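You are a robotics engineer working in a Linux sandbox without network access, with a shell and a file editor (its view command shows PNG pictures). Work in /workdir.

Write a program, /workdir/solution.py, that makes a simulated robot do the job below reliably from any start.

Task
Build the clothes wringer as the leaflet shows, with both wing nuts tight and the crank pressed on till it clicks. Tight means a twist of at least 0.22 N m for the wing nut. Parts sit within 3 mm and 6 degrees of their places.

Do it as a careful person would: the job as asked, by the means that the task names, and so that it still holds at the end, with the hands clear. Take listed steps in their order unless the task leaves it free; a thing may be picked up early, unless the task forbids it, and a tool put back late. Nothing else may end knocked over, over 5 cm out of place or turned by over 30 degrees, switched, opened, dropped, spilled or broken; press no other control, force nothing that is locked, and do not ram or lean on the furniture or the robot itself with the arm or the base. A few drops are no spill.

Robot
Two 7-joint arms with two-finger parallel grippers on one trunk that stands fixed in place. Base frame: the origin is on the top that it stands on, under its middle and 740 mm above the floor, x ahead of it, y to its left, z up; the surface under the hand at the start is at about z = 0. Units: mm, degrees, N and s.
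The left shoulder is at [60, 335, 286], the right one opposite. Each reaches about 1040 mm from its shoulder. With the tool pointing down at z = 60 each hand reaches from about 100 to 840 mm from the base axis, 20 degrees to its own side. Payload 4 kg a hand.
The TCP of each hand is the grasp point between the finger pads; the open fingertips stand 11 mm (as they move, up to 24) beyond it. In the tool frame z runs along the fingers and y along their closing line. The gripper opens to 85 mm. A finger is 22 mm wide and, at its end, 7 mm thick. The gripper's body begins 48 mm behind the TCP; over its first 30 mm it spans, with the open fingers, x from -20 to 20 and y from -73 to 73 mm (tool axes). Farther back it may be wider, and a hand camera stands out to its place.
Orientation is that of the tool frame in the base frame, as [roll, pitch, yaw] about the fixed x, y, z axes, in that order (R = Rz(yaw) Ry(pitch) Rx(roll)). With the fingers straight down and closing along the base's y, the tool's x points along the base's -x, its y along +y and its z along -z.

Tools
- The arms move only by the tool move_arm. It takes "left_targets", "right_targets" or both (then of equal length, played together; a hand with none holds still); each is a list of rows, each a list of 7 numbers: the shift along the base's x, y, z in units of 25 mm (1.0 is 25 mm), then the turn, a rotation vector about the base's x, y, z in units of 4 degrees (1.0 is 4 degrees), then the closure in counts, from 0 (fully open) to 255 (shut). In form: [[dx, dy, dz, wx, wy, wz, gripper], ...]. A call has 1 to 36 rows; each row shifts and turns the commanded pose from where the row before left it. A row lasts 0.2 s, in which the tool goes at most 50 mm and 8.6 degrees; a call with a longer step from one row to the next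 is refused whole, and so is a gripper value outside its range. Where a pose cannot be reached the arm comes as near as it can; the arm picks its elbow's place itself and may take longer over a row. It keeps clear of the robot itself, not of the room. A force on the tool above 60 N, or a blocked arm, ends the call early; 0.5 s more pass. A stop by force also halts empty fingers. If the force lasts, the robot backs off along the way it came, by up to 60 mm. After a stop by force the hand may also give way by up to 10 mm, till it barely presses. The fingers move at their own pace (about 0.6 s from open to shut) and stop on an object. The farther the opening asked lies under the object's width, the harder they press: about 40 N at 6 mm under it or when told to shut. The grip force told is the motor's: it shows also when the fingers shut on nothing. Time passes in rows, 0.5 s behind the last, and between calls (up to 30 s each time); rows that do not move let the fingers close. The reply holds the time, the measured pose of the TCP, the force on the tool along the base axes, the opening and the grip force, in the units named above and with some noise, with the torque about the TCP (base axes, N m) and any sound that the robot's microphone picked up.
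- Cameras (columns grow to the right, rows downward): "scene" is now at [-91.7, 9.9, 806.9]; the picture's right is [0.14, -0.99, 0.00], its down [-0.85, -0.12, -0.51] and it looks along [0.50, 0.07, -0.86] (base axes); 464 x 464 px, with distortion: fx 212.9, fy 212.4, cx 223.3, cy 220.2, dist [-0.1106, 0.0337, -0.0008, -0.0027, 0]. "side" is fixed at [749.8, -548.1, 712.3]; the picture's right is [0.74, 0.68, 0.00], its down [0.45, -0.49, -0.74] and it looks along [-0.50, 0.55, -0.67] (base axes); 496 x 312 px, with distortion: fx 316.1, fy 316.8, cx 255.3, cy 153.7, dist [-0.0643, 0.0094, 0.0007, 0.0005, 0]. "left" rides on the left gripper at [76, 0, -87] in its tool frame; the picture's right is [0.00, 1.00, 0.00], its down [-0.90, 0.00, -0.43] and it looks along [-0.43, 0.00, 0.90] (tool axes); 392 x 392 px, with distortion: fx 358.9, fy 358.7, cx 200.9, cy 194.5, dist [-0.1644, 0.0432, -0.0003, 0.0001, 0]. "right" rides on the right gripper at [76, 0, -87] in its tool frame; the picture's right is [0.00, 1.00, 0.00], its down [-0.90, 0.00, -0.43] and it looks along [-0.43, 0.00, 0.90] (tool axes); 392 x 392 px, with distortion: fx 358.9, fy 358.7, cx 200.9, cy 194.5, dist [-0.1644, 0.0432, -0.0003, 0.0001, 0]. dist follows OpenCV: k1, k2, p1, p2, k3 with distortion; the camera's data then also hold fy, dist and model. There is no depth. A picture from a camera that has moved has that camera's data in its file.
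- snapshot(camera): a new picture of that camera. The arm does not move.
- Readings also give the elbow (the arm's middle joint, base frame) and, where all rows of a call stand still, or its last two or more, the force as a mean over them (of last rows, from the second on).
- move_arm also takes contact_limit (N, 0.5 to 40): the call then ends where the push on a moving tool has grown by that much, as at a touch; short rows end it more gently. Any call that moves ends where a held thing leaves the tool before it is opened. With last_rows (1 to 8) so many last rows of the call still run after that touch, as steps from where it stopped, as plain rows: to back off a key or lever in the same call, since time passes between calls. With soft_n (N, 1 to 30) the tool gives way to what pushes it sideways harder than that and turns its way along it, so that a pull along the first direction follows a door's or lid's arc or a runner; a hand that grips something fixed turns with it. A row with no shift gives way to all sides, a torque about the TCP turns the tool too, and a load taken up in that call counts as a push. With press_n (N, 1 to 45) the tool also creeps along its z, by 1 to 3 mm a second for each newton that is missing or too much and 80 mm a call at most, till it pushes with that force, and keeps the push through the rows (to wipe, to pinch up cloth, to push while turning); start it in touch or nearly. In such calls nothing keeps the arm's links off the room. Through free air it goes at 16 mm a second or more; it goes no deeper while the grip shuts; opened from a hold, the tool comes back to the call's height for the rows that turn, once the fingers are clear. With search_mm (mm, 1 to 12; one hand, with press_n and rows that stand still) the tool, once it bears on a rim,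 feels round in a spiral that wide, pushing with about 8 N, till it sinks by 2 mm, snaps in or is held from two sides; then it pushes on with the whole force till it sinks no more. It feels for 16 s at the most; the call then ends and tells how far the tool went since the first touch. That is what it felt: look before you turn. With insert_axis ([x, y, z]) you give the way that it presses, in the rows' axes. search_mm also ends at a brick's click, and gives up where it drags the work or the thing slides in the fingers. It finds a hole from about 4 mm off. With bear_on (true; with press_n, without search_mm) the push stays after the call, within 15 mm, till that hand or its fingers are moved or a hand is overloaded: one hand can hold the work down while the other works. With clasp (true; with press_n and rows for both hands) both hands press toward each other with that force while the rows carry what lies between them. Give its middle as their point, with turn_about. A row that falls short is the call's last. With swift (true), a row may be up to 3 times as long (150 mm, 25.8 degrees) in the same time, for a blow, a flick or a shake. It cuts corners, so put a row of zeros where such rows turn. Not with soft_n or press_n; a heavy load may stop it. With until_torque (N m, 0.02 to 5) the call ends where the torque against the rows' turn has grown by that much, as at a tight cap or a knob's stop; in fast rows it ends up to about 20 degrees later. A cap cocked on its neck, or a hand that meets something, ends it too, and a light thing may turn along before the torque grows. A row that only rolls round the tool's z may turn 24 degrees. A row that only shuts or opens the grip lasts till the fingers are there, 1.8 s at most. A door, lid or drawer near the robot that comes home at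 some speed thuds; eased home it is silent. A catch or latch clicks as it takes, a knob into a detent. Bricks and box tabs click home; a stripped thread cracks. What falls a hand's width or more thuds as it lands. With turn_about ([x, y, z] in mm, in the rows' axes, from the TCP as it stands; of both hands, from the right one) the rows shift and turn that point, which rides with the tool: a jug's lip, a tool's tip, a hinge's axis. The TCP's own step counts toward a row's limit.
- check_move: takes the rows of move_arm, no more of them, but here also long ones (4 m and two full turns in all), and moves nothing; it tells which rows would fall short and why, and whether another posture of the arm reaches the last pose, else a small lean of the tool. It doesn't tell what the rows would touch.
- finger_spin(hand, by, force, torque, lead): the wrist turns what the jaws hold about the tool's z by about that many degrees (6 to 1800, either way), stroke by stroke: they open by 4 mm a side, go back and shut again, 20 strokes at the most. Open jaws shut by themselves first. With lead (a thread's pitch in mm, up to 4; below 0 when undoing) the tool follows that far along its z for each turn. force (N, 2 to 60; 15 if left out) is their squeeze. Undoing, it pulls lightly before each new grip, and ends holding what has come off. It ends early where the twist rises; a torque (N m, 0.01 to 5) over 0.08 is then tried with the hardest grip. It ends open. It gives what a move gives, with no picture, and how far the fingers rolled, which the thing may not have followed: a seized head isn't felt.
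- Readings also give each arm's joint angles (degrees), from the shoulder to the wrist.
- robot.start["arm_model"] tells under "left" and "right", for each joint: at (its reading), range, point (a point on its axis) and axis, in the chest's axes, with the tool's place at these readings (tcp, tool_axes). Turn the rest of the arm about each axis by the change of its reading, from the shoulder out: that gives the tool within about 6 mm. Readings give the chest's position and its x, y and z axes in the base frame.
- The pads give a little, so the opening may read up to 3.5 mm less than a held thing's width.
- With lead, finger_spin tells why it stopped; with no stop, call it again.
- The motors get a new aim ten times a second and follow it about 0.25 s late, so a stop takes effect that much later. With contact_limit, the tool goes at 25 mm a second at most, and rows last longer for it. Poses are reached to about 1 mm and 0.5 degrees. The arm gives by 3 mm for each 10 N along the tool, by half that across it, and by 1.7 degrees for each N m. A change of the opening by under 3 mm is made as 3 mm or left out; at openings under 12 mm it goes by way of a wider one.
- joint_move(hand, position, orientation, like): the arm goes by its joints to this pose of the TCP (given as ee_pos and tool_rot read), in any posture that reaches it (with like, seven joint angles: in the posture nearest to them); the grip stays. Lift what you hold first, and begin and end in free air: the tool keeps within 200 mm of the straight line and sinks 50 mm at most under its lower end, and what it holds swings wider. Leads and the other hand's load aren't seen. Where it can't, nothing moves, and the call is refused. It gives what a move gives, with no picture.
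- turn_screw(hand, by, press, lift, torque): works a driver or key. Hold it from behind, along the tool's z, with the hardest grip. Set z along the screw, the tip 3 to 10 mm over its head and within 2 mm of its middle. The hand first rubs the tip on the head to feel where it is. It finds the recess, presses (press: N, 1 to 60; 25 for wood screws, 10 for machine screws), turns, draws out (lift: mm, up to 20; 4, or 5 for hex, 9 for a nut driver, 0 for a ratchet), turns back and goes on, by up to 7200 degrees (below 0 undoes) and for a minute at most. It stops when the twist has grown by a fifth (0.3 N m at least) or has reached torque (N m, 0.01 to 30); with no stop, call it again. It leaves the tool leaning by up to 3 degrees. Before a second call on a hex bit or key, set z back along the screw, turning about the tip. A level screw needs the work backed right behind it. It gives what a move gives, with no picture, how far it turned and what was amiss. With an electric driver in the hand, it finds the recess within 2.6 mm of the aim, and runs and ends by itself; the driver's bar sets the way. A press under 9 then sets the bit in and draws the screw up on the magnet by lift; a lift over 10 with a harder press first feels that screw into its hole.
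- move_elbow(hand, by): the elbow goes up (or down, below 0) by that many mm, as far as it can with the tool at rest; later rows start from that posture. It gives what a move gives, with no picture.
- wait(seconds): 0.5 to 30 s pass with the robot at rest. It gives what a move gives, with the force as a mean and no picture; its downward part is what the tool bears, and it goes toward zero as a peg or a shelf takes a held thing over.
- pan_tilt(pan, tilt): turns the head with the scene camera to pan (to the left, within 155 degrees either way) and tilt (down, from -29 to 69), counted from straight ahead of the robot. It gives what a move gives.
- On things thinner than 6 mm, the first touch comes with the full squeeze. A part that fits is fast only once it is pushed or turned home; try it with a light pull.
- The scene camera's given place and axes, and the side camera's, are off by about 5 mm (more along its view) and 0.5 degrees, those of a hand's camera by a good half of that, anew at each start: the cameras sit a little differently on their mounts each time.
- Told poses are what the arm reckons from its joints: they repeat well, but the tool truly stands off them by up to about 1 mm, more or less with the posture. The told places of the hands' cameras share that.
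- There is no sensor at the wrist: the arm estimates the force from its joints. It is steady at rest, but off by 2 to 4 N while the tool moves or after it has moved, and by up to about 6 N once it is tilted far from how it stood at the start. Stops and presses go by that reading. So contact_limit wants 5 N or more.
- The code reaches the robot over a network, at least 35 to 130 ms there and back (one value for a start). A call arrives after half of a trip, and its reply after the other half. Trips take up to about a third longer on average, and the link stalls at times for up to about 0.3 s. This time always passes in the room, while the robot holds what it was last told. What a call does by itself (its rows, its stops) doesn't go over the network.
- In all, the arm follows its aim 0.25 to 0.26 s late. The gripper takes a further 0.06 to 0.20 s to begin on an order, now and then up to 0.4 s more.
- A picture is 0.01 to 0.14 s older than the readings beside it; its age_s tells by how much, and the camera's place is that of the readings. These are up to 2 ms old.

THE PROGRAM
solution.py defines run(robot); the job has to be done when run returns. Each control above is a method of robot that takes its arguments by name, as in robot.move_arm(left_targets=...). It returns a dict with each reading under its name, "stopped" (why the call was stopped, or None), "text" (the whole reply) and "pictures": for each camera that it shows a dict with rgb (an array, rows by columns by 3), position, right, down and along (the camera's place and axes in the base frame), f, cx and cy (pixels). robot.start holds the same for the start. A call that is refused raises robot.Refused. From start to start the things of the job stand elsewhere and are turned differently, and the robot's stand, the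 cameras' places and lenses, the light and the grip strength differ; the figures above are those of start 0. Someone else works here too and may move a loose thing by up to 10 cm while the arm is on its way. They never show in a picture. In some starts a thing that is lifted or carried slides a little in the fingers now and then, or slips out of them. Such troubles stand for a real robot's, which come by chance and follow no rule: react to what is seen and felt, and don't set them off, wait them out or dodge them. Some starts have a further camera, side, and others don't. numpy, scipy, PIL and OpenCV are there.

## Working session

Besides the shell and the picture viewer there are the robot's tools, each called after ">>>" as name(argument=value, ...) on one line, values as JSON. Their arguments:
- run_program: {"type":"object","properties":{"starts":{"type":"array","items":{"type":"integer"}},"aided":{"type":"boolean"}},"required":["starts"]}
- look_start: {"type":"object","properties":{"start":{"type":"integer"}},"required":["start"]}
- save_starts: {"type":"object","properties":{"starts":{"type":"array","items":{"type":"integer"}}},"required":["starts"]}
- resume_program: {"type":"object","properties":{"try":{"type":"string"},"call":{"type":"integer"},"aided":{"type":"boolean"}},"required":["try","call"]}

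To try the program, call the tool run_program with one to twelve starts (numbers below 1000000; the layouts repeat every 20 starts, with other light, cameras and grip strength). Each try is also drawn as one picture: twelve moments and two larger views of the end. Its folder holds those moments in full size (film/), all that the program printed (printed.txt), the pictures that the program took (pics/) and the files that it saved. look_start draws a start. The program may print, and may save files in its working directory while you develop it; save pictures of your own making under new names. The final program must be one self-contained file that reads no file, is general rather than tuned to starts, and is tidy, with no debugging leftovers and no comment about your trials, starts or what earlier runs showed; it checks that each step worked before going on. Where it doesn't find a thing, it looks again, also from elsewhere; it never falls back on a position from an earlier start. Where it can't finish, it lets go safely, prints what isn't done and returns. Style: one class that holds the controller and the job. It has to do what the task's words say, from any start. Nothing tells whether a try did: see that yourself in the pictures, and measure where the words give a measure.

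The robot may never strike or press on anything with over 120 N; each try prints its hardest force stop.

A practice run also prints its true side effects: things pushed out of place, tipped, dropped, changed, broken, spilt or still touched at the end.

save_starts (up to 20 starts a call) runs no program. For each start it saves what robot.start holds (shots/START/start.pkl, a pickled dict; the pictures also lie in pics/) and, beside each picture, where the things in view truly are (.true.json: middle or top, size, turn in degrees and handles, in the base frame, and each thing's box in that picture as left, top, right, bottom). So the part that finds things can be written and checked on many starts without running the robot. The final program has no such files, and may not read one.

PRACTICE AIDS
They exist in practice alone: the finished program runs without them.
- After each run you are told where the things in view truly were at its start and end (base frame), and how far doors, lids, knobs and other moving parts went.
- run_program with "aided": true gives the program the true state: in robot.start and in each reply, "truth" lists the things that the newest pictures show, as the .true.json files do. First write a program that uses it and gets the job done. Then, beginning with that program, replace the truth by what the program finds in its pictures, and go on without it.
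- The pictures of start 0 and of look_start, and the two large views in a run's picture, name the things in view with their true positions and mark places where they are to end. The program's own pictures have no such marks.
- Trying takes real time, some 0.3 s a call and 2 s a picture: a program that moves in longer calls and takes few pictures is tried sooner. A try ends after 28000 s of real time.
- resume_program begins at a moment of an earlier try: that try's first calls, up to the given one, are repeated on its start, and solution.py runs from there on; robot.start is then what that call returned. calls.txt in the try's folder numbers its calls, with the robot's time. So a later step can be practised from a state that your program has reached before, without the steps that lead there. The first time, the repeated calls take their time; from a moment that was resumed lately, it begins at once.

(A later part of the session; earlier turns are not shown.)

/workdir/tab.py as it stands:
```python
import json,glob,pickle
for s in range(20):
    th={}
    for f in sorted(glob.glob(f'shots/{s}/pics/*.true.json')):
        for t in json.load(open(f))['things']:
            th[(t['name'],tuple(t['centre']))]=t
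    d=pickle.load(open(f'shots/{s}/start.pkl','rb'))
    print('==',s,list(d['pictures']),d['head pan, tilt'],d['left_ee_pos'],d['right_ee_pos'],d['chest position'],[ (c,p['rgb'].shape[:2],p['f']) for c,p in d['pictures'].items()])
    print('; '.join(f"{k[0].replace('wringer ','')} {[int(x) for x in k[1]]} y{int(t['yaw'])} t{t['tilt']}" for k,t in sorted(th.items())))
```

```bash
cd /workdir; ls runs/018_start3; cat runs/018_start3/log.txt | cut -c1-260; cat runs/018_start3/printed.txt | tail -30; python3 tab.py; cat dev/mont.py; cat dev/tools.py
```

```text
a.jpg
a.pkl
b.jpg
b.pkl
c.jpg
c.pkl
calls.txt
d.jpg
d.pkl
e.jpg
e.pkl
f.jpg
f.pkl
film
film.png
log.txt
pics
printed.txt
solution.py
state_398.pkl
#376 t684/4 3 r [349.2 -53.5 216.9] [-179.9 0.2 -23.2] F [0.99 -1.54 -0.18] T [-0.02 0.34 0.11] o 59.5 0.1 j [0 103 0 59 -66]
#377 t686/6 6 r [349. -53.9 340.6] [-179.9 0.2 -23.2] F [-0.1 -1.4 -0.9] T [-0.06 -0.03 0.17] o 59.5 0.0 j [0 86 0 81 -66]
#378 t690/8 16 r [329.6 -470.3 339.2] [-179.9 0. 90.3] F [0.5 -1. 0. ] T [-0.09 -0.02 -0.03] o 59.5 0.0 j [75 103 14 82 100]
#379 t691/9 move_elbow r {'by': 300} [329.7 -470.5 339.1] [-179.9 0.1 90.3] F [-0.6 -0.6 0.8] T [-0.13 -0.19 -0.03] o 59.5 0.0 j [74 103 11 80 105]
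#380 t692/10 2 r [330.7 -470.8 340.7] [-179.9 0.1 89.8] F [0.2 -0.8 -0.7] T [-0.13 0.02 -0.06] o 59.5 0.0 j [75 102 11 81 105]
#381 t695/12 15 l [165.8 16.2 289.4] [-179.9 24.9 -93.8] F [-0.9 0.8 1.3] T [-0.13 -0.02 -0.11] o 85.1 0.0 j [-13 87 10 95 11]
#382 t696/13 move_elbow l {'by': 300} [166.1 16.7 289.5] [-179.9 24.9 -93.8] F [-0.9 0.7 1.4] T [-0.12 0. -0.11] o 85.1 0.0 j [-12 87 10 95 11]
#383 t698/14 8 l [166.2 15.8 120. ] [-180. 25.1 -94.3] F [-3.2 0.3 0.5] T [-0.01 -0.34 -0.02] o 85.1 0.0 j [-12 102 14 68 6]
#384 snap left
refine [0.22 -0.78 0.6 -2.16 3.31 -0.24] (0.7947598253275109, 229)
#385 t700/16 3 l [166.9 16.4 66.1] [176.3 22.7 -95.8] F [-2.4 0.4 1.5] T [-0.05 -0.24 -0.02] o 85.1 0.0 j [-11 105 13 59 9]
#386 snap left
refine [0.1 -0.12 -0.73 -3.51 3.21 0.44] (0.7703703703703704, 270)
[[-0.06 0.11 -0.99 166.82] [-0.99 0.1 0.07 21.69] [0.11 0.99 0.11 16.87] [0. 0. 0. 1. ]]
#387 t702/17 3 l [166.9 16.2 66.2] [176.4 22.7 -95.8] F [-1.63 0.11 1.48] T [-0.19 -0.17 0.09] o 35.5 0.1 j [-11 105 13 58 8]
#388 t705/20 13 l {'contact_limit': 8} [168.7 15.6 31.5] [173.9 18.9 -96.1] F [-1.6 0.5 4.1] T [-0.23 -0.28 0.16] o 35.8 0.8 j [-12 108 12 50 11]
#389 t707/22 3 l [169.3 14.8 31.7] [173.6 18.5 -96.2] F [-1.11 0.71 6.18] T [-0.13 -0.36 -0.04] o 24.0 38.6 j [-12 108 12 50 11]
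#390 t709/25 8 l [168.3 15.9 98.4] [173.3 18.7 -96.3] F [-2.3 0.4 0.3] T [-0.01 -0.31 0.08] o 24.0 38.5 j [-15 106 10 60 13]
#391 snap left
in hand [0.81 -0.8 -0.2 1.72 -2.68 -0.06]
#392 t712/28 9 l [168.6 15.8 290.7] [173.3 18.6 -96.2] F [-2.4 1.2 -0.3] T [-0.14 -0.29 0.02] o 24.0 39.3 j [-18 89 6 91 17]
#393 t714/31 7 l [323.4 -123.5 290.7] [178.9 22.4 -97.2] F [-1.1 -0.3 0. ] T [0.13 -0.11 -0.16] o 24.0 39.2 j [-13 41 19 112 29]
#394 t714/32 move_elbow l {'by': 300} [323.3 -123.3 290.8] [178.9 22.4 -97.2] F [-1.2 -0.3 -0.2] T [0.14 -0.13 -0.16] o 24.0 38.9 j [-13 41 19 112 29]
#395 t717/34 9 l [323. -123.8 109. ] [178.7 22.5 -97.2] F [-2. 0.3 0.2] T [-0.01 -0.2 0.02] o 24.0 39.3 j [-11 61 18 86 23]
#396 snap left
in hand [0.28 0.02 -0.12 0.28 0. -0.05]
refine [-0.6 0.16 0.22 -0.01 0. -0.02] (0.35, 20)
#397 t718/36 4 l [323.6 -114.8 84.7] [178.7 22.6 -97.2] F [-2.7 0.9 1.5] T [-0.02 -0.27 -0.05] o 24.0 38.9 j [-11 64 19 82 23]
#398 t720/37 2 l [323.5 -113.2 84.7] [178.1 22.5 -97.5] F [-1.9 1. 1.8] T [-0.27 -0.31 -0.09] o 24.0 39.1 j [-11 64 18 82 23]
==== KEEP before 398
#399 snap left
#400 t721/39 4 l [324.2 -110.8 85.3] [178.1 22.5 -97.4] F [-1.1 0.9 1.3] T [-0.06 -0.13 -0.06] o 24.0 39.5 j [-11 65 18 82 23]
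23 [22.88 -0.27 0.08 -0.19 0.05 -0. ] [-0.75 -1.21 1.3 ]
#401 t722/42 4 l [325. -109. 85.6] [178.1 22.5 -97.4] F [-1.2 -0.1 -0.3] T [-0.07 -0.17 0.02] o 24.0 38.7 j [-11 65 18 82 23]
21 [20.99 0.29 0.38 -0.19 0.05 -0. ] [0.25 -1.18 -0.3 ]
#402 t724/45 3 l [324.7 -108.7 85.3] [178.2 22.3 -97.4] F [-1.1 -3.5 -0.4] T [-0.1 -0.14 0.03] o 24.0 39.0 j [-11 66 18 81 23]
19 [20.78 -0.01 0.05 -0.1 -0.15 -0.04] [3.61 -0.64 -0.4 ]
#403 t725/48 3 l [324.8 -108.3 85.1] [178.2 22. -97.5] F [-1.5 -7.2 -1.6] T [-0.02 -0.15 0.13] o 24.0 39.0 j [-11 66 18 81 23]
17 [20.45 0.04 -0.18 -0.1 -0.45 -0.14] [7.33 -0.56 -1.6 ]
#404 t726/52 4 l [324.8 -107.1 85.5] [178.2 21.9 -97.5] F [-0.9 -8.7 -1.6] T [-0.05 -0.2 0.16] o 24.0 38.9 j [-11 66 18 80 23]
15 [19.28 -0.11 0.21 -0.1 -0.55 -0.14] [8.74 0.23 -1.6 ]
#405 t728/56 3 l [324.8 -106.8 85.5] [178.3 21.8 -97.5] F [-0.4 -10.7 -2.7] T [-0.06 -0.21 0.16] o 24.0 38.6 j [-11 67 18 80 23]
13 [19.01 -0.12 0.2 -0.01 -0.65 -0.18] [10.66 0.98 -2.7 ]
#406 t729/59 3 l [324.8 -106.7 85.6] [178.3 21.5 -97.6] F [-1.1 -14.5 -3.5] T [-0.08 -0.2 0.12] o 24.0 38.4 j [-11 67 18 80 23]
11 [18.99 -0.13 0.27 -0.01 -0.95 -0.28] [14.52 0.77 -3.5 ]
#407 t730/62 4 l [324.7 -106.6 85.7] [178.3 21.3 -97.7] F [-0.3 -17.9 -4.3] T [-0.11 -0.2 0.09] o 23.7 38.6 j [-11 68 18 79 23]
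9 [18.95 -0.23 0.36 -0.01 -1.15 -0.38] [17.79 2.01 -4.3 ]
#408 t732/66 3 l [325. -103.5 85.3] [178.4 21.4 -97.5] F [-0.5 -16.2 -4.2] T [-0.24 -0.29 0.04] o 24.0 39.0 j [-11 68 18 79 23]
7 [15.81 -0.32 -0.04 0.09 -1.05 -0.22] [16.13 1.59 -4.2 ]
#409 t733/69 3 l [325.2 -99.3 85.8] [178.2 21.6 -97.5] F [-2.1 -10. -0.5] T [-0.24 -0.23 -0.01] o 23.7 37.7 j [-11 69 18 79 23]
5 [11.57 -0.72 0.49 -0.1 -0.85 -0.14] [10.19 -0.8 -0.5 ]
#410 t734/71 3 l [325.1 -99.1 85.9] [178.2 21.4 -97.6] F [-1.4 -13.2 -2.9] T [-0.31 -0.25 -0.01] o 23.7 37.3 j [-11 69 18 79 23]
3 [11.44 -0.83 0.57 -0.1 -1.05 -0.24] [13.27 0.31 -2.9 ]
#411 t735/75 4 l [325.1 -98.9 85.9] [178.2 21.1 -97.6] F [-1.8 -17. -4.2] T [-0.35 -0.24 0. ] o 23.7 37.3 j [-11 69 18 78 23]
1 [11.32 -0.86 0.54 -0.1 -1.35 -0.24] [17.09 0.4 -4.2 ]
#412 t737/78 3 l [324.9 -98.4 86. ] [178.3 20.9 -97.6] F [-0.9 -20.5 -5. ] T [-0.38 -0.26 0.01] o 23.0 37.3 j [-12 70 18 78 23]
-1 [10.9 -1.09 0.62 -0.01 -1.55 -0.28] [20.44 1.75 -5. ]
#413 t738/81 3 l [324.9 -97.9 86.1] [178.4 20.6 -97.6] F [-0.5 -22.3 -3.7] T [-0.42 -0.23 0.03] o 23.0 37.1 j [-12 70 18 77 23]
-3 [10.48 -1.13 0.69 0.08 -1.85 -0.32] [22.18 2.37 -3.7 ]
#414 t739/84 3 l [325.3 -96.2 86.6] [178.4 20.6 -97.6] F [-0.4 -23. -3.9] T [-0.3 -0.22 0.12] o 23.0 36.3 j [-12 71 18 77 23]
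-5 [8.74 -0.95 1.19 0.08 -1.85 -0.32] [22.86 2.56 -3.9 ]
#415 t740/87 4 l [325.7 -93. 87.2] [178.3 20.7 -97.5] F [-1.2 -21. -2.5] T [-0.32 -0.11 0.21] o 22.7 35.3 j [-12 71 18 77 23]
-7 [5.49 -1.01 1.8 -0.01 -1.75 -0.18] [20.98 1.51 -2.5 ]
#416 t742/90 3 l [325.9 -89.8 87.1] [178.2 20.9 -97.7] F [-2.5 -18.3 -1.1] T [-0.3 -0.13 0.08] o 22.4 33.0 j [-12 72 19 77 23]
-9 [2.24 -1.23 1.72 -0.1 -1.55 -0.34] [18.47 -0.13 -1.1 ]
#417 t743/93 3 l [326.6 -86.3 87.2] [178.3 21.5 -97.7] F [-2.1 -15.3 1.3] T [-0.2 -0.17 -0.16] o 17.6 9.1 j [-11 72 19 77 23]
-11 [-1.48 -0.96 1.88 -0.01 -0.95 -0.38] [15.44 -0.11 1.3 ]
#418 t744/96 4 l [326.5 -85.2 87.2] [178.3 21.8 -97.8] F [-2.9 -16.9 0.8] T [-0.08 -0.23 -0.12] o 17.6 8.9 j [-11 72 19 77 23]
-13 [-2.63 -1.19 1.91 -0.01 -0.65 -0.48] [17.13 -0.7 0.8 ]
#419 snap left
== 0 ['scene', 'right', 'left', 'side'] [8.2, 59.5] [429.9, 162.9, 343.7] [361.1, -107.5, 360.1] [0.2, 0.1, 285.8] [('scene', (464, 464), 212.9), ('right', (392, 392), 358.9), ('left', (392, 392), 358.9), ('side', (312, 496), 316.1)]
bearing block [187, -205, 15] y-90 t0; bearing block [249, -205, 15] y-90 t0; crank roller [280, 441, 24] y-90 t90; drip pan [280, 293, 15] y0 t0; leaf spring [280, -269, 13] y0 t0; pressure block [311, -205, 18] y-90 t0; pressure block [358, -180, 18] y85 t0; roller tray [280, 365, 7] y-90 t0; top bar [280, -351, 12] y0 t0; top roller [265, 371, 24] y-90 t90; wing nut [177, 88, 16] y0 t0; wing nut [177, 160, 16] y0 t0; crank [178, -9, 17] y0 t85; frame [385, 101, 101] y-4 t0; leaflet [535, -220, 133] y-90 t0; tray [280, -285, 7] y-90 t0
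== 1 ['scene', 'right', 'left', 'side'] [9.5, 55.3] [456.0, 295.9, 325.0] [453.8, -73.3, 298.7] [-0.1, 0.1, 285.7] [('scene', (464, 464), 244.8), ('right', (392, 392), 358.9), ('left', (392, 392), 358.9), ('side', (312, 496), 370.5)]
bearing block [187, -155, 15] y-90 t0; bearing block [249, -155, 15] y-90 t0; crank roller [280, 491, 24] y-90 t90; drip pan [280, 343, 15] y0 t0; leaf spring [280, -219, 13] y0 t0; pressure block [311, -155, 18] y-90 t0; pressure block [373, -155, 18] y-90 t0; roller tray [280, 415, 7] y-90 t0; top bar [280, -301, 12] y0 t0; top roller [265, 421, 24] y-90 t90; wing nut [177, 138, 16] y0 t0; wing nut [177, 210, 16] y0 t0; crank [178, 41, 17] y0 t85; frame [327, 132, 101] y101 t0; leaflet [538, -166, 133] y-91 t0; tray [280, -235, 7] y-90 t0
== 2 ['scene', 'right', 'left', 'side'] [3.1, 61.3] [434.0, 151.3, 308.5] [430.2, -162.2, 283.8] [0.0, -0.0, 285.7] [('scene', (464, 464), 250.3), ('right', (392, 392), 358.9), ('left', (392, 392), 358.9), ('side', (312, 496), 367.0)]
bearing block [237, -205, 15] y-90 t0; bearing block [299, -205, 15] y-90 t0; crank roller [330, 441, 24] y-90 t90; crank tray [235, 58, 8] y-92 t0; drip pan [330, 293, 15] y0 t0; leaf spring [330, -269, 13] y0 t0; pressure block [361, -205, 18] y-90 t0; pressure block [440, -225, 18] y-166 t0; top bar [330, -351, 12] y0 t0; top roller [315, 371, 24] y-90 t90; wing nut [236, 86, 16] y-2 t0; wing nut [238, 158, 16] y-2 t0; crank [234, -11, 17] y-2 t85; frame [393, 77, 101] y-78 t0; leaflet [590, -223, 133] y-91 t0; tray [330, -285, 7] y-90 t0
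== 3 ['scene', 'right', 'left', 'side'] [3.2, 58.3] [407.9, 212.1, 354.9] [432.7, -156.5, 362.8] [-0.0, -0.1, 285.6] [('scene', (464, 464), 216.6), ('right', (392, 392), 358.9), ('left', (392, 392), 358.9), ('side', (312, 496), 403.2)]
bearing block [187, -205, 15] y-90 t0; bearing block [249, -205, 15] y-90 t0; crank roller [280, 441, 24] y-90 t90; drip pan [280, 293, 15] y0 t0; leaf spring [280, -269, 13] y0 t0; pressure block [317, -191, 18] y-95 t0; pressure block [373, -205, 18] y-90 t0; roller tray [280, 365, 7] y-90 t0; top bar [280, -351, 12] y0 t0; top roller [265, 371, 24] y-90 t90; wing nut [156, 70, 13] y175 t90; wing nut [197, 155, 16] y-3 t0; crank [188, -14, 17] y-4 t85; frame [343, 42, 101] y-97 t0; leaflet [535, -220, 133] y-90 t0; tray [280, -285, 7] y-90 t0
== 4 ['scene', 'right', 'left', 'side'] [-5.9, 61.5] [542.1, 29.1, 319.2] [484.0, -546.4, 310.6] [0.1, 0.1, 285.8] [('scene', (464, 464), 243.2), ('right', (392, 392), 358.9), ('left', (392, 392), 358.9), ('side', (312, 496), 379.2)]
bearing block [187, -305, 15] y-90 t0; bearing block [249, -305, 15] y-90 t0; crank roller [280, 341, 24] y-90 t90; drip pan [280, 193, 15] y0 t0; leaf spring [280, -369, 13] y0 t0; pressure block [299, -320, 18] y2 t0; pressure block [352, -318, 18] y-114 t0; top bar [280, -451, 12] y0 t0; top roller [265, 271, 24] y-90 t90; wing nut [203, 44, 16] y-2 t0; wing nut [222, -27, 13] y126 t90; crank [197, -125, 17] y-3 t85; frame [343, -82, 101] y-96 t0; leaflet [545, -289, 133] y-90 t0; tray [280, -385, 7] y-90 t0
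== 5 ['scene', 'right', 'left', 'side'] [10.7, 63.5] [444.1, 312.0, 316.5] [455.8, -61.2, 362.6] [-0.1, 0.0, 285.9] [('scene', (464, 464), 265.3), ('right', (392, 392), 358.9), ('left', (392, 392), 358.9), ('side', (312, 496), 309.9)]
bearing block [187, -155, 15] y-90 t0; bearing block [249, -155, 15] y-90 t0; crank roller [280, 491, 24] y-90 t90; drip pan [280, 343, 15] y0 t0; leaf spring [280, -219, 13] y0 t0; pressure block [294, -150, 18] y51 t0; pressure block [346, -172, 18] y-55 t0; roller tray [280, 415, 7] y-90 t0; top bar [280, -301, 12] y0 t0; top roller [265, 421, 24] y-90 t90; wing nut [186, 200, 16] y2 t0; wing nut [200, 141, 13] y-74 t90; crank [193, 31, 17] y2 t85; frame [349, 118, 101] y-92 t0; leaflet [545, -155, 133] y-90 t0; tray [280, -235, 7] y-90 t0
== 6 ['scene', 'right', 'left', 'side'] [11.7, 67.1] [433.3, 154.2, 347.2] [497.6, -218.0, 303.5] [-0.1, 0.2, 285.8] [('scene', (464, 464), 211.2), ('right', (392, 392), 358.9), ('left', (392, 392), 358.9), ('side', (312, 496), 403.2)]
bearing block [187, -205, 15] y-90 t0; bearing block [249, -205, 15] y-90 t0; crank roller [280, 441, 24] y-90 t90; drip pan [280, 293, 15] y0 t0; leaf spring [280, -269, 13] y0 t0; pressure block [311, -205, 18] y-90 t0; pressure block [391, -182, 18] y16 t0; roller tray [280, 365, 7] y-90 t0; top bar [280, -351, 12] y0 t0; top roller [265, 371, 24] y-90 t90; wing nut [177, 160, 16] y0 t0; wing nut [195, 50, 13] y173 t90; crank [178, -9, 17] y0 t85; frame [327, 52, 101] y-85 t0; leaflet [538, -219, 133] y-92 t0; tray [280, -285, 7] y-90 t0
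== 7 ['scene', 'right', 'left', 'side'] [-5.7, 49.4] [436.5, 145.3, 350.7] [477.8, -258.5, 338.3] [-0.0, -0.1, 285.7] [('scene', (464, 464), 209.2), ('right', (392, 392), 358.9), ('left', (392, 392), 358.9), ('side', (312, 496), 403.2)]
bearing block [237, -255, 15] y-90 t0; bearing block [299, -255, 15] y-90 t0; crank roller [330, 391, 24] y-90 t90; drip pan [330, 243, 15] y0 t0; leaf spring [330, -319, 13] y0 t0; pressure block [351, -234, 18] y29 t0; pressure block [446, -270, 18] y-142 t0; roller tray [330, 315, 7] y-90 t0; top bar [330, -401, 12] y0 t0; top roller [315, 321, 24] y-90 t90; wing nut [227, 38, 16] y0 t0; wing nut [227, 110, 16] y0 t0; crank [228, -59, 17] y0 t85; frame [371, 28, 101] y-85 t0; leaflet [585, -270, 133] y-90 t0; tray [330, -335, 7] y-90 t0
== 8 ['scene', 'right', 'left', 'side'] [-3.1, 68.8] [455.0, 66.5, 380.3] [464.6, -374.3, 272.8] [0.1, 0.1, 285.8] [('scene', (464, 464), 221.7), ('right', (392, 392), 358.9), ('left', (392, 392), 358.9), ('side', (312, 496), 403.2)]
bearing block [187, -255, 15] y-90 t0; bearing block [249, -255, 15] y-90 t0; crank roller [280, 391, 24] y-90 t90; drip pan [280, 243, 15] y0 t0; leaf spring [280, -319, 13] y0 t0; pressure block [311, -255, 18] y-90 t0; pressure block [394, -270, 18] y87 t0; top bar [280, -401, 12] y0 t0; top roller [265, 321, 24] y-90 t90; wing nut [177, 38, 16] y0 t0; wing nut [177, 110, 16] y0 t0; crank [178, -59, 17] y0 t85; frame [331, -4, 101] y-82 t0; leaflet [537, -287, 133] y-91 t0; tray [280, -335, 7] y-90 t0
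== 9 ['scene', 'right', 'left', 'side'] [-6.7, 62.3] [457.8, 37.7, 381.5] [478.2, -416.9, 331.9] [-0.1, -0.0, 285.8] [('scene', (464, 464), 225.8), ('right', (392, 392), 358.9), ('left', (392, 392), 358.9), ('side', (312, 496), 393.2)]
bearing block [187, -305, 15] y-90 t0; bearing block [249, -305, 15] y-90 t0; crank roller [280, 341, 24] y-90 t90; drip pan [280, 193, 15] y0 t0; leaf spring [280, -369, 13] y0 t0; pressure block [320, -296, 18] y89 t0; pressure block [391, -325, 18] y-2 t0; top bar [280, -451, 12] y0 t0; top roller [265, 271, 24] y-90 t90; wing nut [144, -47, 13] y177 t90; wing nut [177, 60, 16] y0 t0; crank [178, -109, 17] y0 t85; frame [319, -60, 101] y-80 t0; leaflet [541, -304, 133] y-91 t0; tray [280, -385, 7] y-90 t0
== 10 ['scene', 'right', 'left', 'side'] [-9.7, 62.9] [459.7, -5.2, 381.3] [424.8, -339.0, 302.5] [-0.0, -0.1, 285.8] [('scene', (464, 464), 205.0), ('right', (392, 392), 358.9), ('left', (392, 392), 358.9), ('side', (312, 496), 403.2)]
bearing block [190, -311, 15] y-90 t0; bearing block [252, -311, 15] y-90 t0; crank roller [280, 341, 24] y-90 t90; drip pan [280, 193, 15] y0 t0; leaf spring [282, -376, 13] y0 t0; pressure block [314, -312, 18] y-90 t0; pressure block [390, -333, 18] y14 t0; top bar [282, -458, 12] y0 t0; top roller [265, 271, 24] y-90 t90; wing nut [147, -32, 13] y178 t90; wing nut [181, 47, 16] y1 t0; crank [185, -122, 17] y1 t85; frame [324, -6, 101] y-89 t0; leaflet [535, -320, 133] y-90 t0; tray [282, -392, 7] y-90 t0
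== 11 ['scene', 'right', 'left', 'side'] [-8.6, 61.8] [459.3, 20.6, 363.9] [377.1, -391.1, 330.4] [-0.0, -0.2, 285.7] [('scene', (464, 464), 215.7), ('right', (392, 392), 358.9), ('left', (392, 392), 358.9), ('side', (312, 496), 403.2)]
bearing block [187, -305, 15] y-90 t0; bearing block [249, -305, 15] y-90 t0; crank roller [280, 341, 24] y-90 t90; drip pan [280, 193, 15] y0 t0; leaf spring [280, -369, 13] y0 t0; pressure block [311, -305, 18] y-90 t0; pressure block [399, -318, 18] y98 t0; top bar [280, -451, 12] y0 t0; top roller [265, 271, 24] y-90 t90; wing nut [177, 60, 16] y0 t0; wing nut [207, -34, 13] y-73 t90; crank [178, -109, 17] y0 t85; frame [336, -50, 101] y-90 t0; leaflet [538, -347, 133] y-90 t0; tray [280, -385, 7] y-90 t0
== 12 ['scene', 'right', 'left', 'side'] [2.0, 64.9] [397.3, 230.6, 287.5] [358.8, -111.1, 378.0] [-0.2, 0.0, 285.7] [('scene', (464, 464), 241.2), ('right', (392, 392), 358.9), ('left', (392, 392), 358.9), ('side', (312, 496), 304.3)]
bearing block [237, -205, 15] y-90 t0; bearing block [303, -186, 15] y-154 t0; crank roller [330, 441, 24] y-90 t90; crank tray [227, 60, 8] y-90 t0; drip pan [330, 293, 15] y0 t0; leaf spring [330, -269, 13] y0 t0; pressure block [361, -205, 18] y-90 t0; pressure block [423, -205, 18] y-90 t0; roller tray [330, 365, 7] y-90 t0; top bar [330, -351, 12] y0 t0; top roller [315, 371, 24] y-90 t90; wing nut [203, 85, 13] y-162 t90; wing nut [227, 160, 16] y0 t0; crank [228, -9, 17] y0 t85; frame [424, 120, 101] y-167 t0; leaflet [589, -205, 133] y-91 t0
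== 13 ['scene', 'right', 'left', 'side'] [12.0, 63.5] [402.2, 222.0, 298.8] [441.9, -124.2, 297.0] [0.2, 0.1, 285.9] [('scene', (464, 464), 215.1), ('right', (392, 392), 358.9), ('left', (392, 392), 358.9), ('side', (312, 496), 367.7)]
bearing block [237, -155, 15] y-90 t0; bearing block [299, -155, 15] y-90 t0; crank roller [330, 491, 24] y-90 t90; crank tray [240, 97, 8] y-92 t0; drip pan [330, 343, 15] y0 t0; leaf spring [330, -219, 13] y0 t0; pressure block [361, -155, 18] y-90 t0; pressure block [423, -155, 18] y-90 t0; top bar [330, -301, 12] y0 t0; top roller [315, 421, 24] y-90 t90; wing nut [244, 197, 16] y-2 t0; wing nut [267, 116, 13] y-145 t90; crank [238, 28, 17] y-3 t85; frame [397, 105, 101] y-100 t0; leaflet [586, -172, 133] y-89 t0; tray [330, -235, 7] y-90 t0
== 14 ['scene', 'right', 'left', 'side'] [0.5, 59.1] [445.9, 113.3, 286.7] [414.5, -199.2, 349.1] [-0.1, 0.0, 285.9] [('scene', (464, 464), 250.4), ('right', (392, 392), 358.9), ('left', (392, 392), 358.9), ('side', (312, 496), 369.4)]
bearing block [237, -255, 15] y-90 t0; bearing block [299, -255, 15] y-90 t0; crank roller [330, 391, 24] y-90 t90; crank tray [227, 10, 8] y-90 t0; drip pan [330, 243, 15] y0 t0; leaf spring [330, -319, 13] y0 t0; pressure block [361, -255, 18] y-90 t0; pressure block [450, -240, 18] y170 t0; roller tray [330, 315, 7] y-90 t0; top bar [330, -401, 12] y0 t0; top roller [315, 321, 24] y-90 t90; wing nut [227, 38, 16] y0 t0; wing nut [227, 110, 16] y0 t0; crank [228, -59, 17] y0 t85; frame [396, 21, 101] y-94 t0; leaflet [592, -283, 133] y-92 t0
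== 15 ['scene', 'right', 'left', 'side'] [1.9, 65.4] [439.8, 134.2, 343.5] [368.4, -275.8, 358.7] [-0.1, 0.1, 285.8] [('scene', (464, 464), 274.5), ('right', (392, 392), 358.9), ('left', (392, 392), 358.9), ('side', (312, 496), 403.2)]
bearing block [237, -255, 15] y-90 t0; bearing block [299, -255, 15] y-90 t0; crank roller [330, 391, 24] y-90 t90; drip pan [330, 243, 15] y0 t0; leaf spring [330, -319, 13] y0 t0; pressure block [361, -255, 18] y-90 t0; pressure block [436, -261, 18] y-57 t0; roller tray [330, 315, 7] y-90 t0; top bar [330, -401, 12] y0 t0; top roller [315, 321, 24] y-90 t90; wing nut [238, 107, 16] y1 t0; wing nut [261, 25, 13] y128 t90; crank [241, -62, 17] y0 t85; frame [389, 1, 101] y95 t0; leaflet [588, -284, 133] y-90 t0; tray [330, -335, 7] y-90 t0
== 16 ['scene', 'right', 'left', 'side'] [-6.9, 68.6] [542.8, 4.3, 324.4] [364.0, -281.6, 335.9] [-0.1, -0.0, 285.9] [('scene', (464, 464), 259.4), ('right', (392, 392), 358.9), ('left', (392, 392), 358.9), ('side', (312, 496), 335.3)]
bearing block [237, -305, 15] y-90 t0; bearing block [299, -305, 15] y-90 t0; crank roller [330, 341, 24] y-90 t90; crank tray [227, -40, 8] y-90 t0; drip pan [330, 193, 15] y0 t0; leaf spring [330, -369, 13] y0 t0; pressure block [361, -305, 18] y-90 t0; pressure block [405, -320, 18] y51 t0; top bar [330, -451, 12] y0 t0; top roller [315, 271, 24] y-90 t90; wing nut [165, -6, 9] y51 t90; wing nut [227, 60, 16] y0 t0; crank [228, -109, 17] y0 t85; frame [361, -64, 101] y-94 t0; leaflet [585, -320, 133] y-90 t0; tray [330, -385, 7] y-90 t0
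== 17 ['scene', 'right', 'left', 'side'] [-4.8, 60.1] [535.3, 94.2, 272.7] [353.8, -293.6, 340.1] [0.1, 0.2, 285.7] [('scene', (464, 464), 213.4), ('right', (392, 392), 358.9), ('left', (392, 392), 358.9), ('side', (312, 496), 307.2)]
bearing block [238, -304, 15] y-91 t0; bearing block [302, -323, 15] y23 t0; crank roller [330, 341, 24] y-90 t90; drip pan [330, 193, 15] y0 t0; leaf spring [331, -369, 13] y-1 t0; pressure block [362, -305, 18] y-91 t0; pressure block [406, -286, 18] y25 t0; roller tray [330, 265, 7] y-90 t0; top bar [330, -451, 12] y-1 t0; top roller [315, 271, 24] y-90 t90; wing nut [198, -14, 13] y-83 t90; wing nut [227, 60, 16] y0 t0; crank [228, -109, 17] y0 t85; frame [368, -40, 101] y-85 t0; leaflet [590, -307, 133] y-90 t0; tray [330, -385, 7] y-91 t0
== 18 ['scene', 'right', 'left', 'side'] [2.9, 50.7] [369.1, 73.3, 327.5] [407.1, -214.2, 295.7] [0.0, -0.0, 285.9] [('scene', (464, 464), 235.7), ('right', (392, 392), 358.9), ('left', (392, 392), 358.9), ('side', (312, 496), 403.2)]
bearing block [237, -255, 15] y-90 t0; bearing block [299, -255, 15] y-90 t0; crank roller [330, 391, 24] y-90 t90; crank tray [227, 10, 8] y-90 t0; drip pan [330, 243, 15] y0 t0; leaf spring [330, -319, 13] y0 t0; pressure block [361, -255, 18] y-90 t0; pressure block [439, -241, 18] y70 t0; top bar [330, -401, 12] y0 t0; top roller [315, 321, 24] y-90 t90; wing nut [210, 21, 13] y-136 t90; wing nut [227, 110, 16] y0 t0; crank [228, -59, 17] y0 t85; frame [378, 22, 101] y-87 t0; leaflet [585, -270, 133] y-90 t0; tray [330, -335, 7] y-90 t0
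== 19 ['scene', 'right', 'left', 'side'] [0.6, 50.8] [438.9, 135.7, 334.7] [459.1, -290.9, 325.3] [0.0, 0.0, 285.9] [('scene', (464, 464), 237.1), ('right', (392, 392), 358.9), ('left', (392, 392), 358.9), ('side', (312, 496), 329.6)]
bearing block [237, -255, 15] y-90 t0; bearing block [295, -231, 15] y83 t0; crank roller [330, 391, 24] y-90 t90; drip pan [330, 243, 15] y0 t0; leaf spring [330, -319, 13] y0 t0; pressure block [361, -255, 18] y-90 t0; pressure block [423, -255, 18] y-90 t0; roller tray [330, 315, 7] y-90 t0; top bar [330, -401, 12] y0 t0; top roller [315, 321, 24] y-90 t90; wing nut [227, 110, 16] y0 t0; wing nut [258, 17, 13] y90 t90; crank [228, -59, 17] y0 t85; frame [388, -16, 101] y-102 t0; leaflet [585, -270, 133] y-90 t0; tray [330, -335, 7] y-90 t0
import sys,pickle,numpy as np,cv2,json
from PIL import Image
def load(f):
    if f.endswith('.pkl'): return pickle.load(open(f,'rb'))[0]['rgb']
    return np.array(Image.open(f).convert('RGB'))
def mont(fs,cols,scale=1,rot=False,out='/tmp/m.png',label=True):
    ims=[]
    for f in fs:
        im=load(f) if isinstance(f,str) else f
        if rot: im=im[::-1,::-1]
        im=cv2.resize(im,None,fx=scale,fy=scale,interpolation=cv2.INTER_CUBIC if scale>=1 else cv2.INTER_AREA)
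        if label and isinstance(f,str): cv2.putText(im,f.split('/')[-1][:-4],(3,14),0,0.5,(255,255,0),1)
        ims.append(im)
    h=max(i.shape[0] for i in ims); w=max(i.shape[1] for i in ims)
    rows=(len(ims)+cols-1)//cols
    W=np.zeros((rows*h,cols*w,3),np.uint8)
    for k,im in enumerate(ims): W[(k//cols)*h:(k//cols)*h+im.shape[0],(k%cols)*w:(k%cols)*w+im.shape[1]]=im
    Image.fromarray(W).save(out)
if __name__=='__main__':
    a=sys.argv
    mont(a[5:],int(a[2]),float(a[3]),a[4]=='r',a[1])
import sys,pickle,json,glob,os
sys.path.insert(0,'/workdir/dev')
from mont import mont
exec(open('/workdir/dev/geo.py').read()+open('/workdir/dev/vis.py').read()+open('/workdir/dev/shapes.py').read())
np.set_printoptions(precision=2,suppress=True,linewidth=160)
NOMINAL=np.eye(4); NOMINAL[:3,:3]=np.array([[0,1,0],[-np.cos(np.radians(25.5)),0,-np.sin(np.radians(25.5))],[-np.sin(np.radians(25.5)),0,np.cos(np.radians(25.5))]]).T; NOMINAL[:3,3]=[76,0,-87]
def loadv(f):
    p,o=pickle.load(open(f,'rb'))[:2]
    cam=np.eye(4); cam[:3]=np.c_[p['right'],p['down'],p['along'],p['position']]
    v=make_view(p,cam@inv(NOMINAL)); v.name=f; v.truth=o.get('truth'); return v
def draw(view,items,scale=3,crop=None,raw=False,gain=1.0):
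    im=cv2.resize((view.rgb*gain).clip(0,255).astype(np.uint8),None,fx=scale,fy=scale,interpolation=cv2.INTER_CUBIC)
    allp=[]
    for it in items:
        _,px,nn=seen_edges(view,*it)
        allp.append(px)
        if not raw:
            for q in px: cv2.circle(im,tuple(int(round(x)) for x in (q+0.5)*scale-0.5),1,(0,255,255),-1)
    if crop:
        c=(np.vstack(allp).min(0)+np.vstack(allp).max(0))/2*scale if sum(map(len,allp)) else np.array(im.shape[1::-1])/2
        im=cv2.getRectSubPix(im,(crop,crop),tuple(np.round(c)))
    return im[::-1,::-1].copy()
def ortho(view,pose,u,v,res=6,grid=10,gain=1.0):
    U,V=np.meshgrid(np.arange(u[0],u[1],1/res),np.arange(v[1],v[0],-1/res))
    im=sample(view.rgb,project(view,apply(pose,np.stack([U,V,0*U],-1)))); im=(im*gain).clip(0,255).astype(np.uint8)
    for a in range(int(np.ceil(u[0]/grid))*grid,int(u[1]),grid):
        x=int(round((a-u[0])*res)); im[::6,x]=(0,255,255); cv2.putText(im,str(a),(x+2,12),0,0.4,(255,255,255),1)
    for b in range(int(np.ceil(v[0]/grid))*grid+grid*(v[0]%grid==0),int(v[1]),grid):
        y=int(round((v[1]-b)*res)); im[y,::6]=(0,255,255); cv2.putText(im,str(b),(0,y-2),0,0.4,(255,255,255),1)
    return im
def fitdims(fn,dims,free,scene,x0,slack,iters=(4,3,2,2,2),spacing=2.5):
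    """joint fit of shape dimensions and scene numbers; scene(numbers,shape) as for fit"""
    from scipy.spatial import cKDTree
    x=np.array(x0,float); dims=dict(dims); slack=np.array(slack,float)
    for reach in iters:
        sol=fn(**dims); sh=make_shape(sol,spacing); V=np.vstack(sol)
        marks=[]
        for view,cam,s,pose,oth in scene(x,sh):
            view.camera=cam; pts,px,nn=seen_edges(view,s,pose,oth)
            if len(pts)==0: marks.append((pts,px,nn,np.zeros(0),None)); continue
            off,w=nearest_edges(view,px,nn,reach)
            W=None
            if s is sh:
                W=np.zeros((len(pts),len(V))); idx=cKDTree(sh.point).query(pts)[1]
                st=np.cumsum([0]+[len(a) for a in sol])
                for k,(p,t) in enumerate(zip(pts,sh.tangent[idx])):
                    d=V-p; al=d@t; on=norm(d-al[:,None]*t)<1e-4
                    for a,b in zip(st[:-1],st[1:]):
                        ii=np.arange(a,b)[on[a:b]]
                        if len(ii)>=2 and al[ii].min()<0<al[ii].max():
                            i0=ii[al[ii].argmin()]; i1=ii[al[ii].argmax()]; f=-al[i0]/(al[i1]-al[i0]); W[k,i0]=1-f; W[k,i1]=f; break
                w=w*(W.sum(1)>0.5)
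            marks.append((pts,px+off[:,None]*nn,nn,w,W))
        def res(z):
            d=dict(dims); d.update({k:dims[k]+z[len(x)+i] for i,k in enumerate(free)})
            dV=np.vstack(fn(**d))-V
            return np.concatenate([((project(view,apply(pose,pts+(W@dV if W is not None else 0)),cam)-f)*nn).sum(1) for (view,cam,_,pose,_),(pts,f,nn,w,W) in zip(scene(z[:len(x)],sh),marks)])
        z=np.r_[x,np.zeros(len(free))]; sl=np.r_[slack,np.full(len(free),2.0)]
        w=np.concatenate([m[3] for m in marks]); r=res(z); J=np.stack([(res(z+0.01*u)-r)/0.01 for u in np.eye(len(z))],1); st=np.zeros(len(z))
        for _ in range(8):
            t=0.25*w/(1+((r+J@st)/(0.3*reach))**2); H=J.T@(J*t[:,None])+np.diag(sl**-2.); st=-np.linalg.solve(H,J.T@(r*t)+z/sl**2)
        z=z+st; x=z[:len(x)]; dims.update({k:dims[k]+z[len(x)+i] for i,k in enumerate(free)})
    sd=np.sqrt(np.diag(np.linalg.inv(H)))
    print('x',x,'med res',np.median(np.abs((r+J@st)[w>0.2])).round(3)); print({k:(round(float(dims[k]),2),round(float(sd[len(x)+i]),2)) for i,k in enumerate(free)})
    return x,dims
def defaults(fn):
    import inspect
    return {k:p.default for k,p in inspect.signature(fn).parameters.items()}
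SETS=['/workdir/runs/006_start3','/workdir/runs/006_start16']+[f'/workdir/runs/007_start{s}' for s in (12,25,49,77,104,131)]
def truth(d,name): return [t for t in json.load(open(d+'/truth.json')) if t['name']==name]
fing=make_shape(mirrored([box((-13,13),(41,75),(-60,13))],[1,-1,1]))
def L(D,h,n):
    cal=pickle.load(open('/workdir/dev/cal.pkl','rb'))
    x=cal[D,h]; v=loadv(f'{D}/{h}_{n}.pkl' if os.path.exists(f'{D}/{h}_{n}.pkl') else f'{D}/{n}.pkl'); v.camera=v.tool@v.told@nudge(x[3:9]); v.blockers=[(fing,v.tool)]
    return v
R4='/workdir/runs/004_start0'
```

View /workdir/start0/pics/000_scene.png

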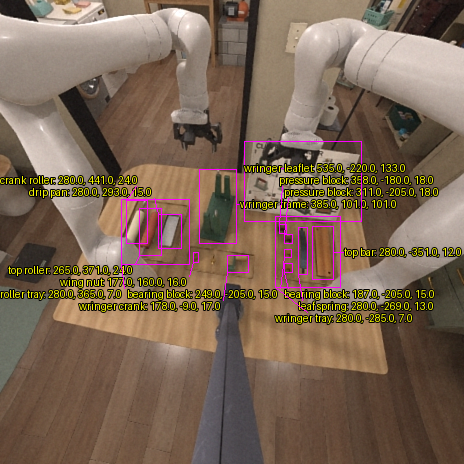

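```bash
cd /workdir; ls runs/004_start0 runs/018_start3/pics runs/018_start3/film; python3 dev/mont.py /tmp/m.png 3 1.5 r runs/018_start3/pics/*left.png
```

```text
runs/004_start0:
a0.pkl
a1.pkl
a2.pkl
a3.pkl
a4.pkl
a5.pkl
a6.pkl
a7.pkl
a8.pkl
a9.pkl
b0.pkl
b1.pkl
b2.pkl
b3.pkl
b4.pkl
c0.pkl
c1.pkl
c2.pkl
c3.pkl
c4.pkl
c5.pkl
c6.pkl
c7.pkl
c8.pkl
calls.txt
d0.pkl
d1.pkl
d2.pkl
d3.pkl
d4.pkl
d5.pkl
d6.pkl
d7.pkl
film
film.png
pics
printed.txt
solution.py

runs/018_start3/film:
00_561s.png
01_594s.png
02_594s.png
03_625s.png
04_625s.png
05_661s.png
06_661s.png
07_696s.png
08_696s.png
09_734s.png
10_734s.png
11_744s.png

runs/018_start3/pics:
431_right.json
431_right.png
442_left.json
442_left.png
444_left.json
444_left.png
449_left.json
449_left.png
454_left.json
454_left.png
457_left.json
457_left.png
478_left.json
478_left.png
```

View /tmp/m.png

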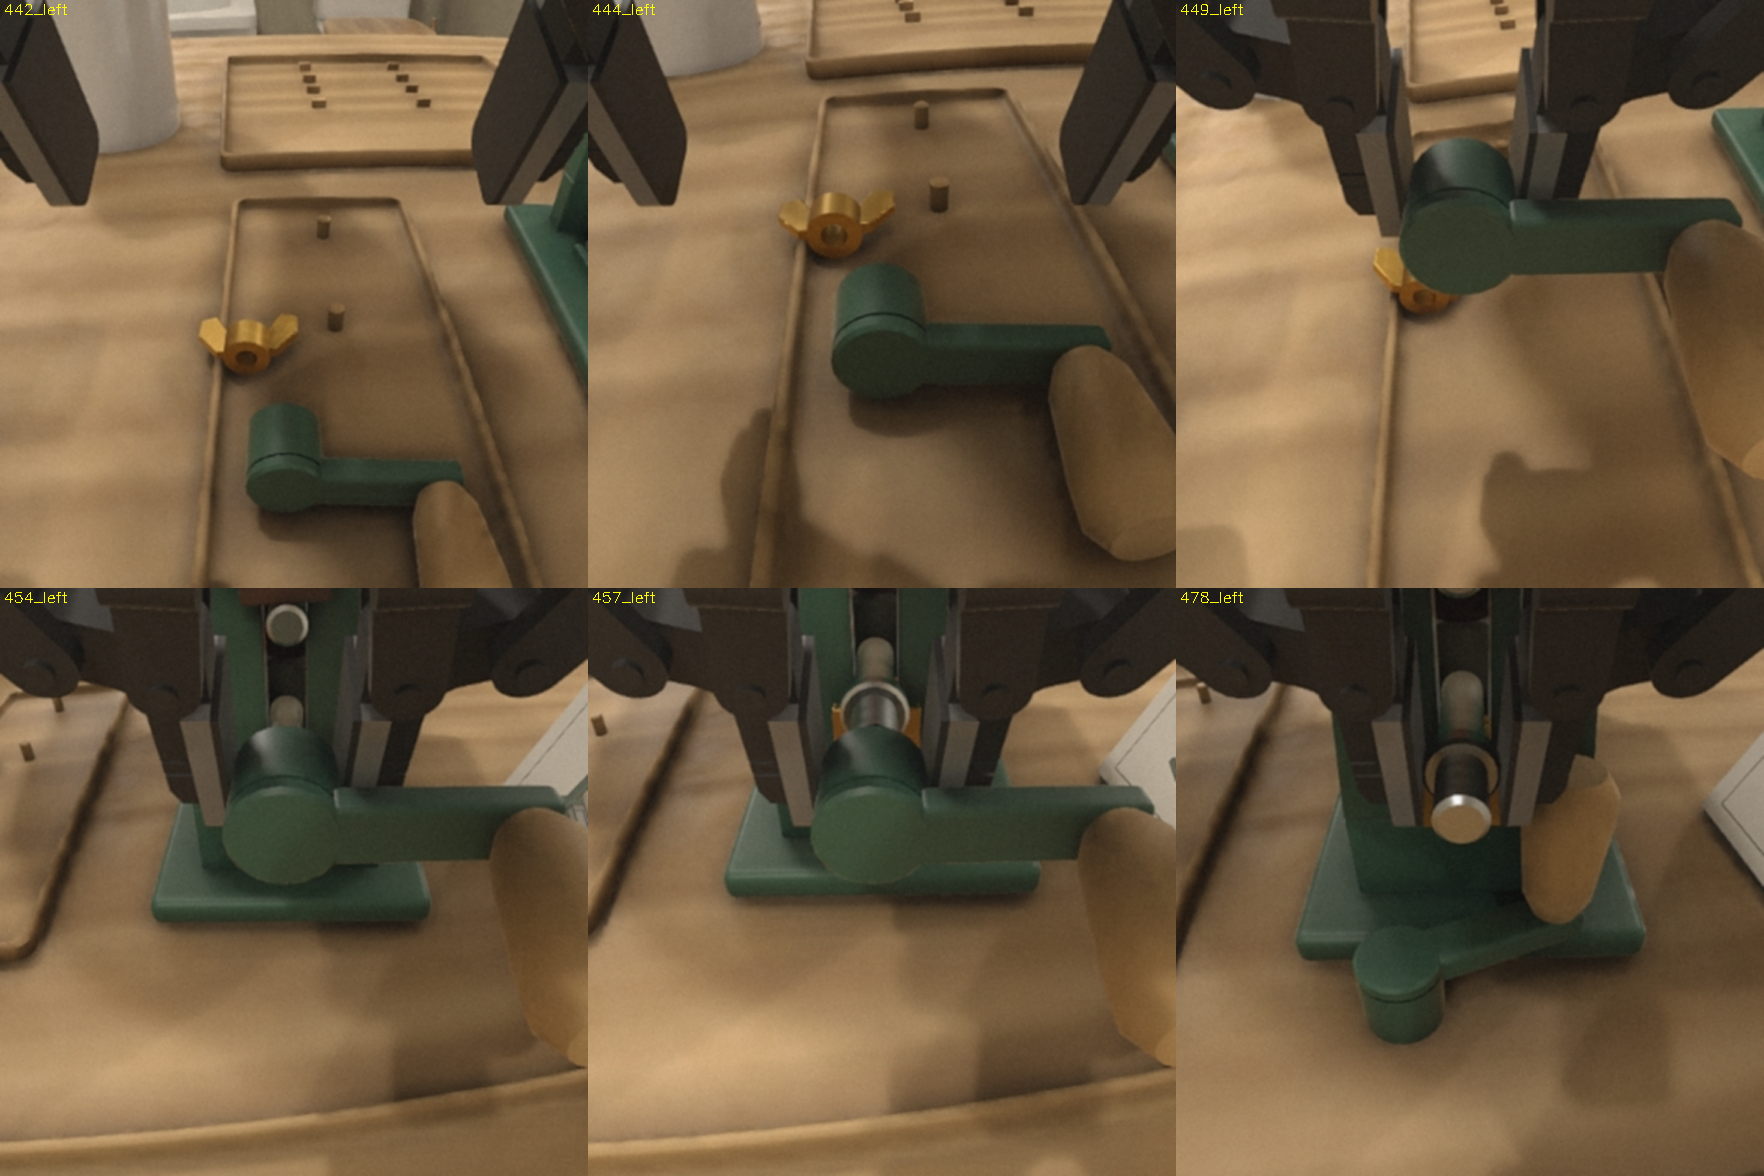

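```bash
cd /workdir; python3 dev/mont.py /tmp/m.png 6 0.8 r runs/004_start0/[abcd]*.pkl
```

```text
(no output)
```

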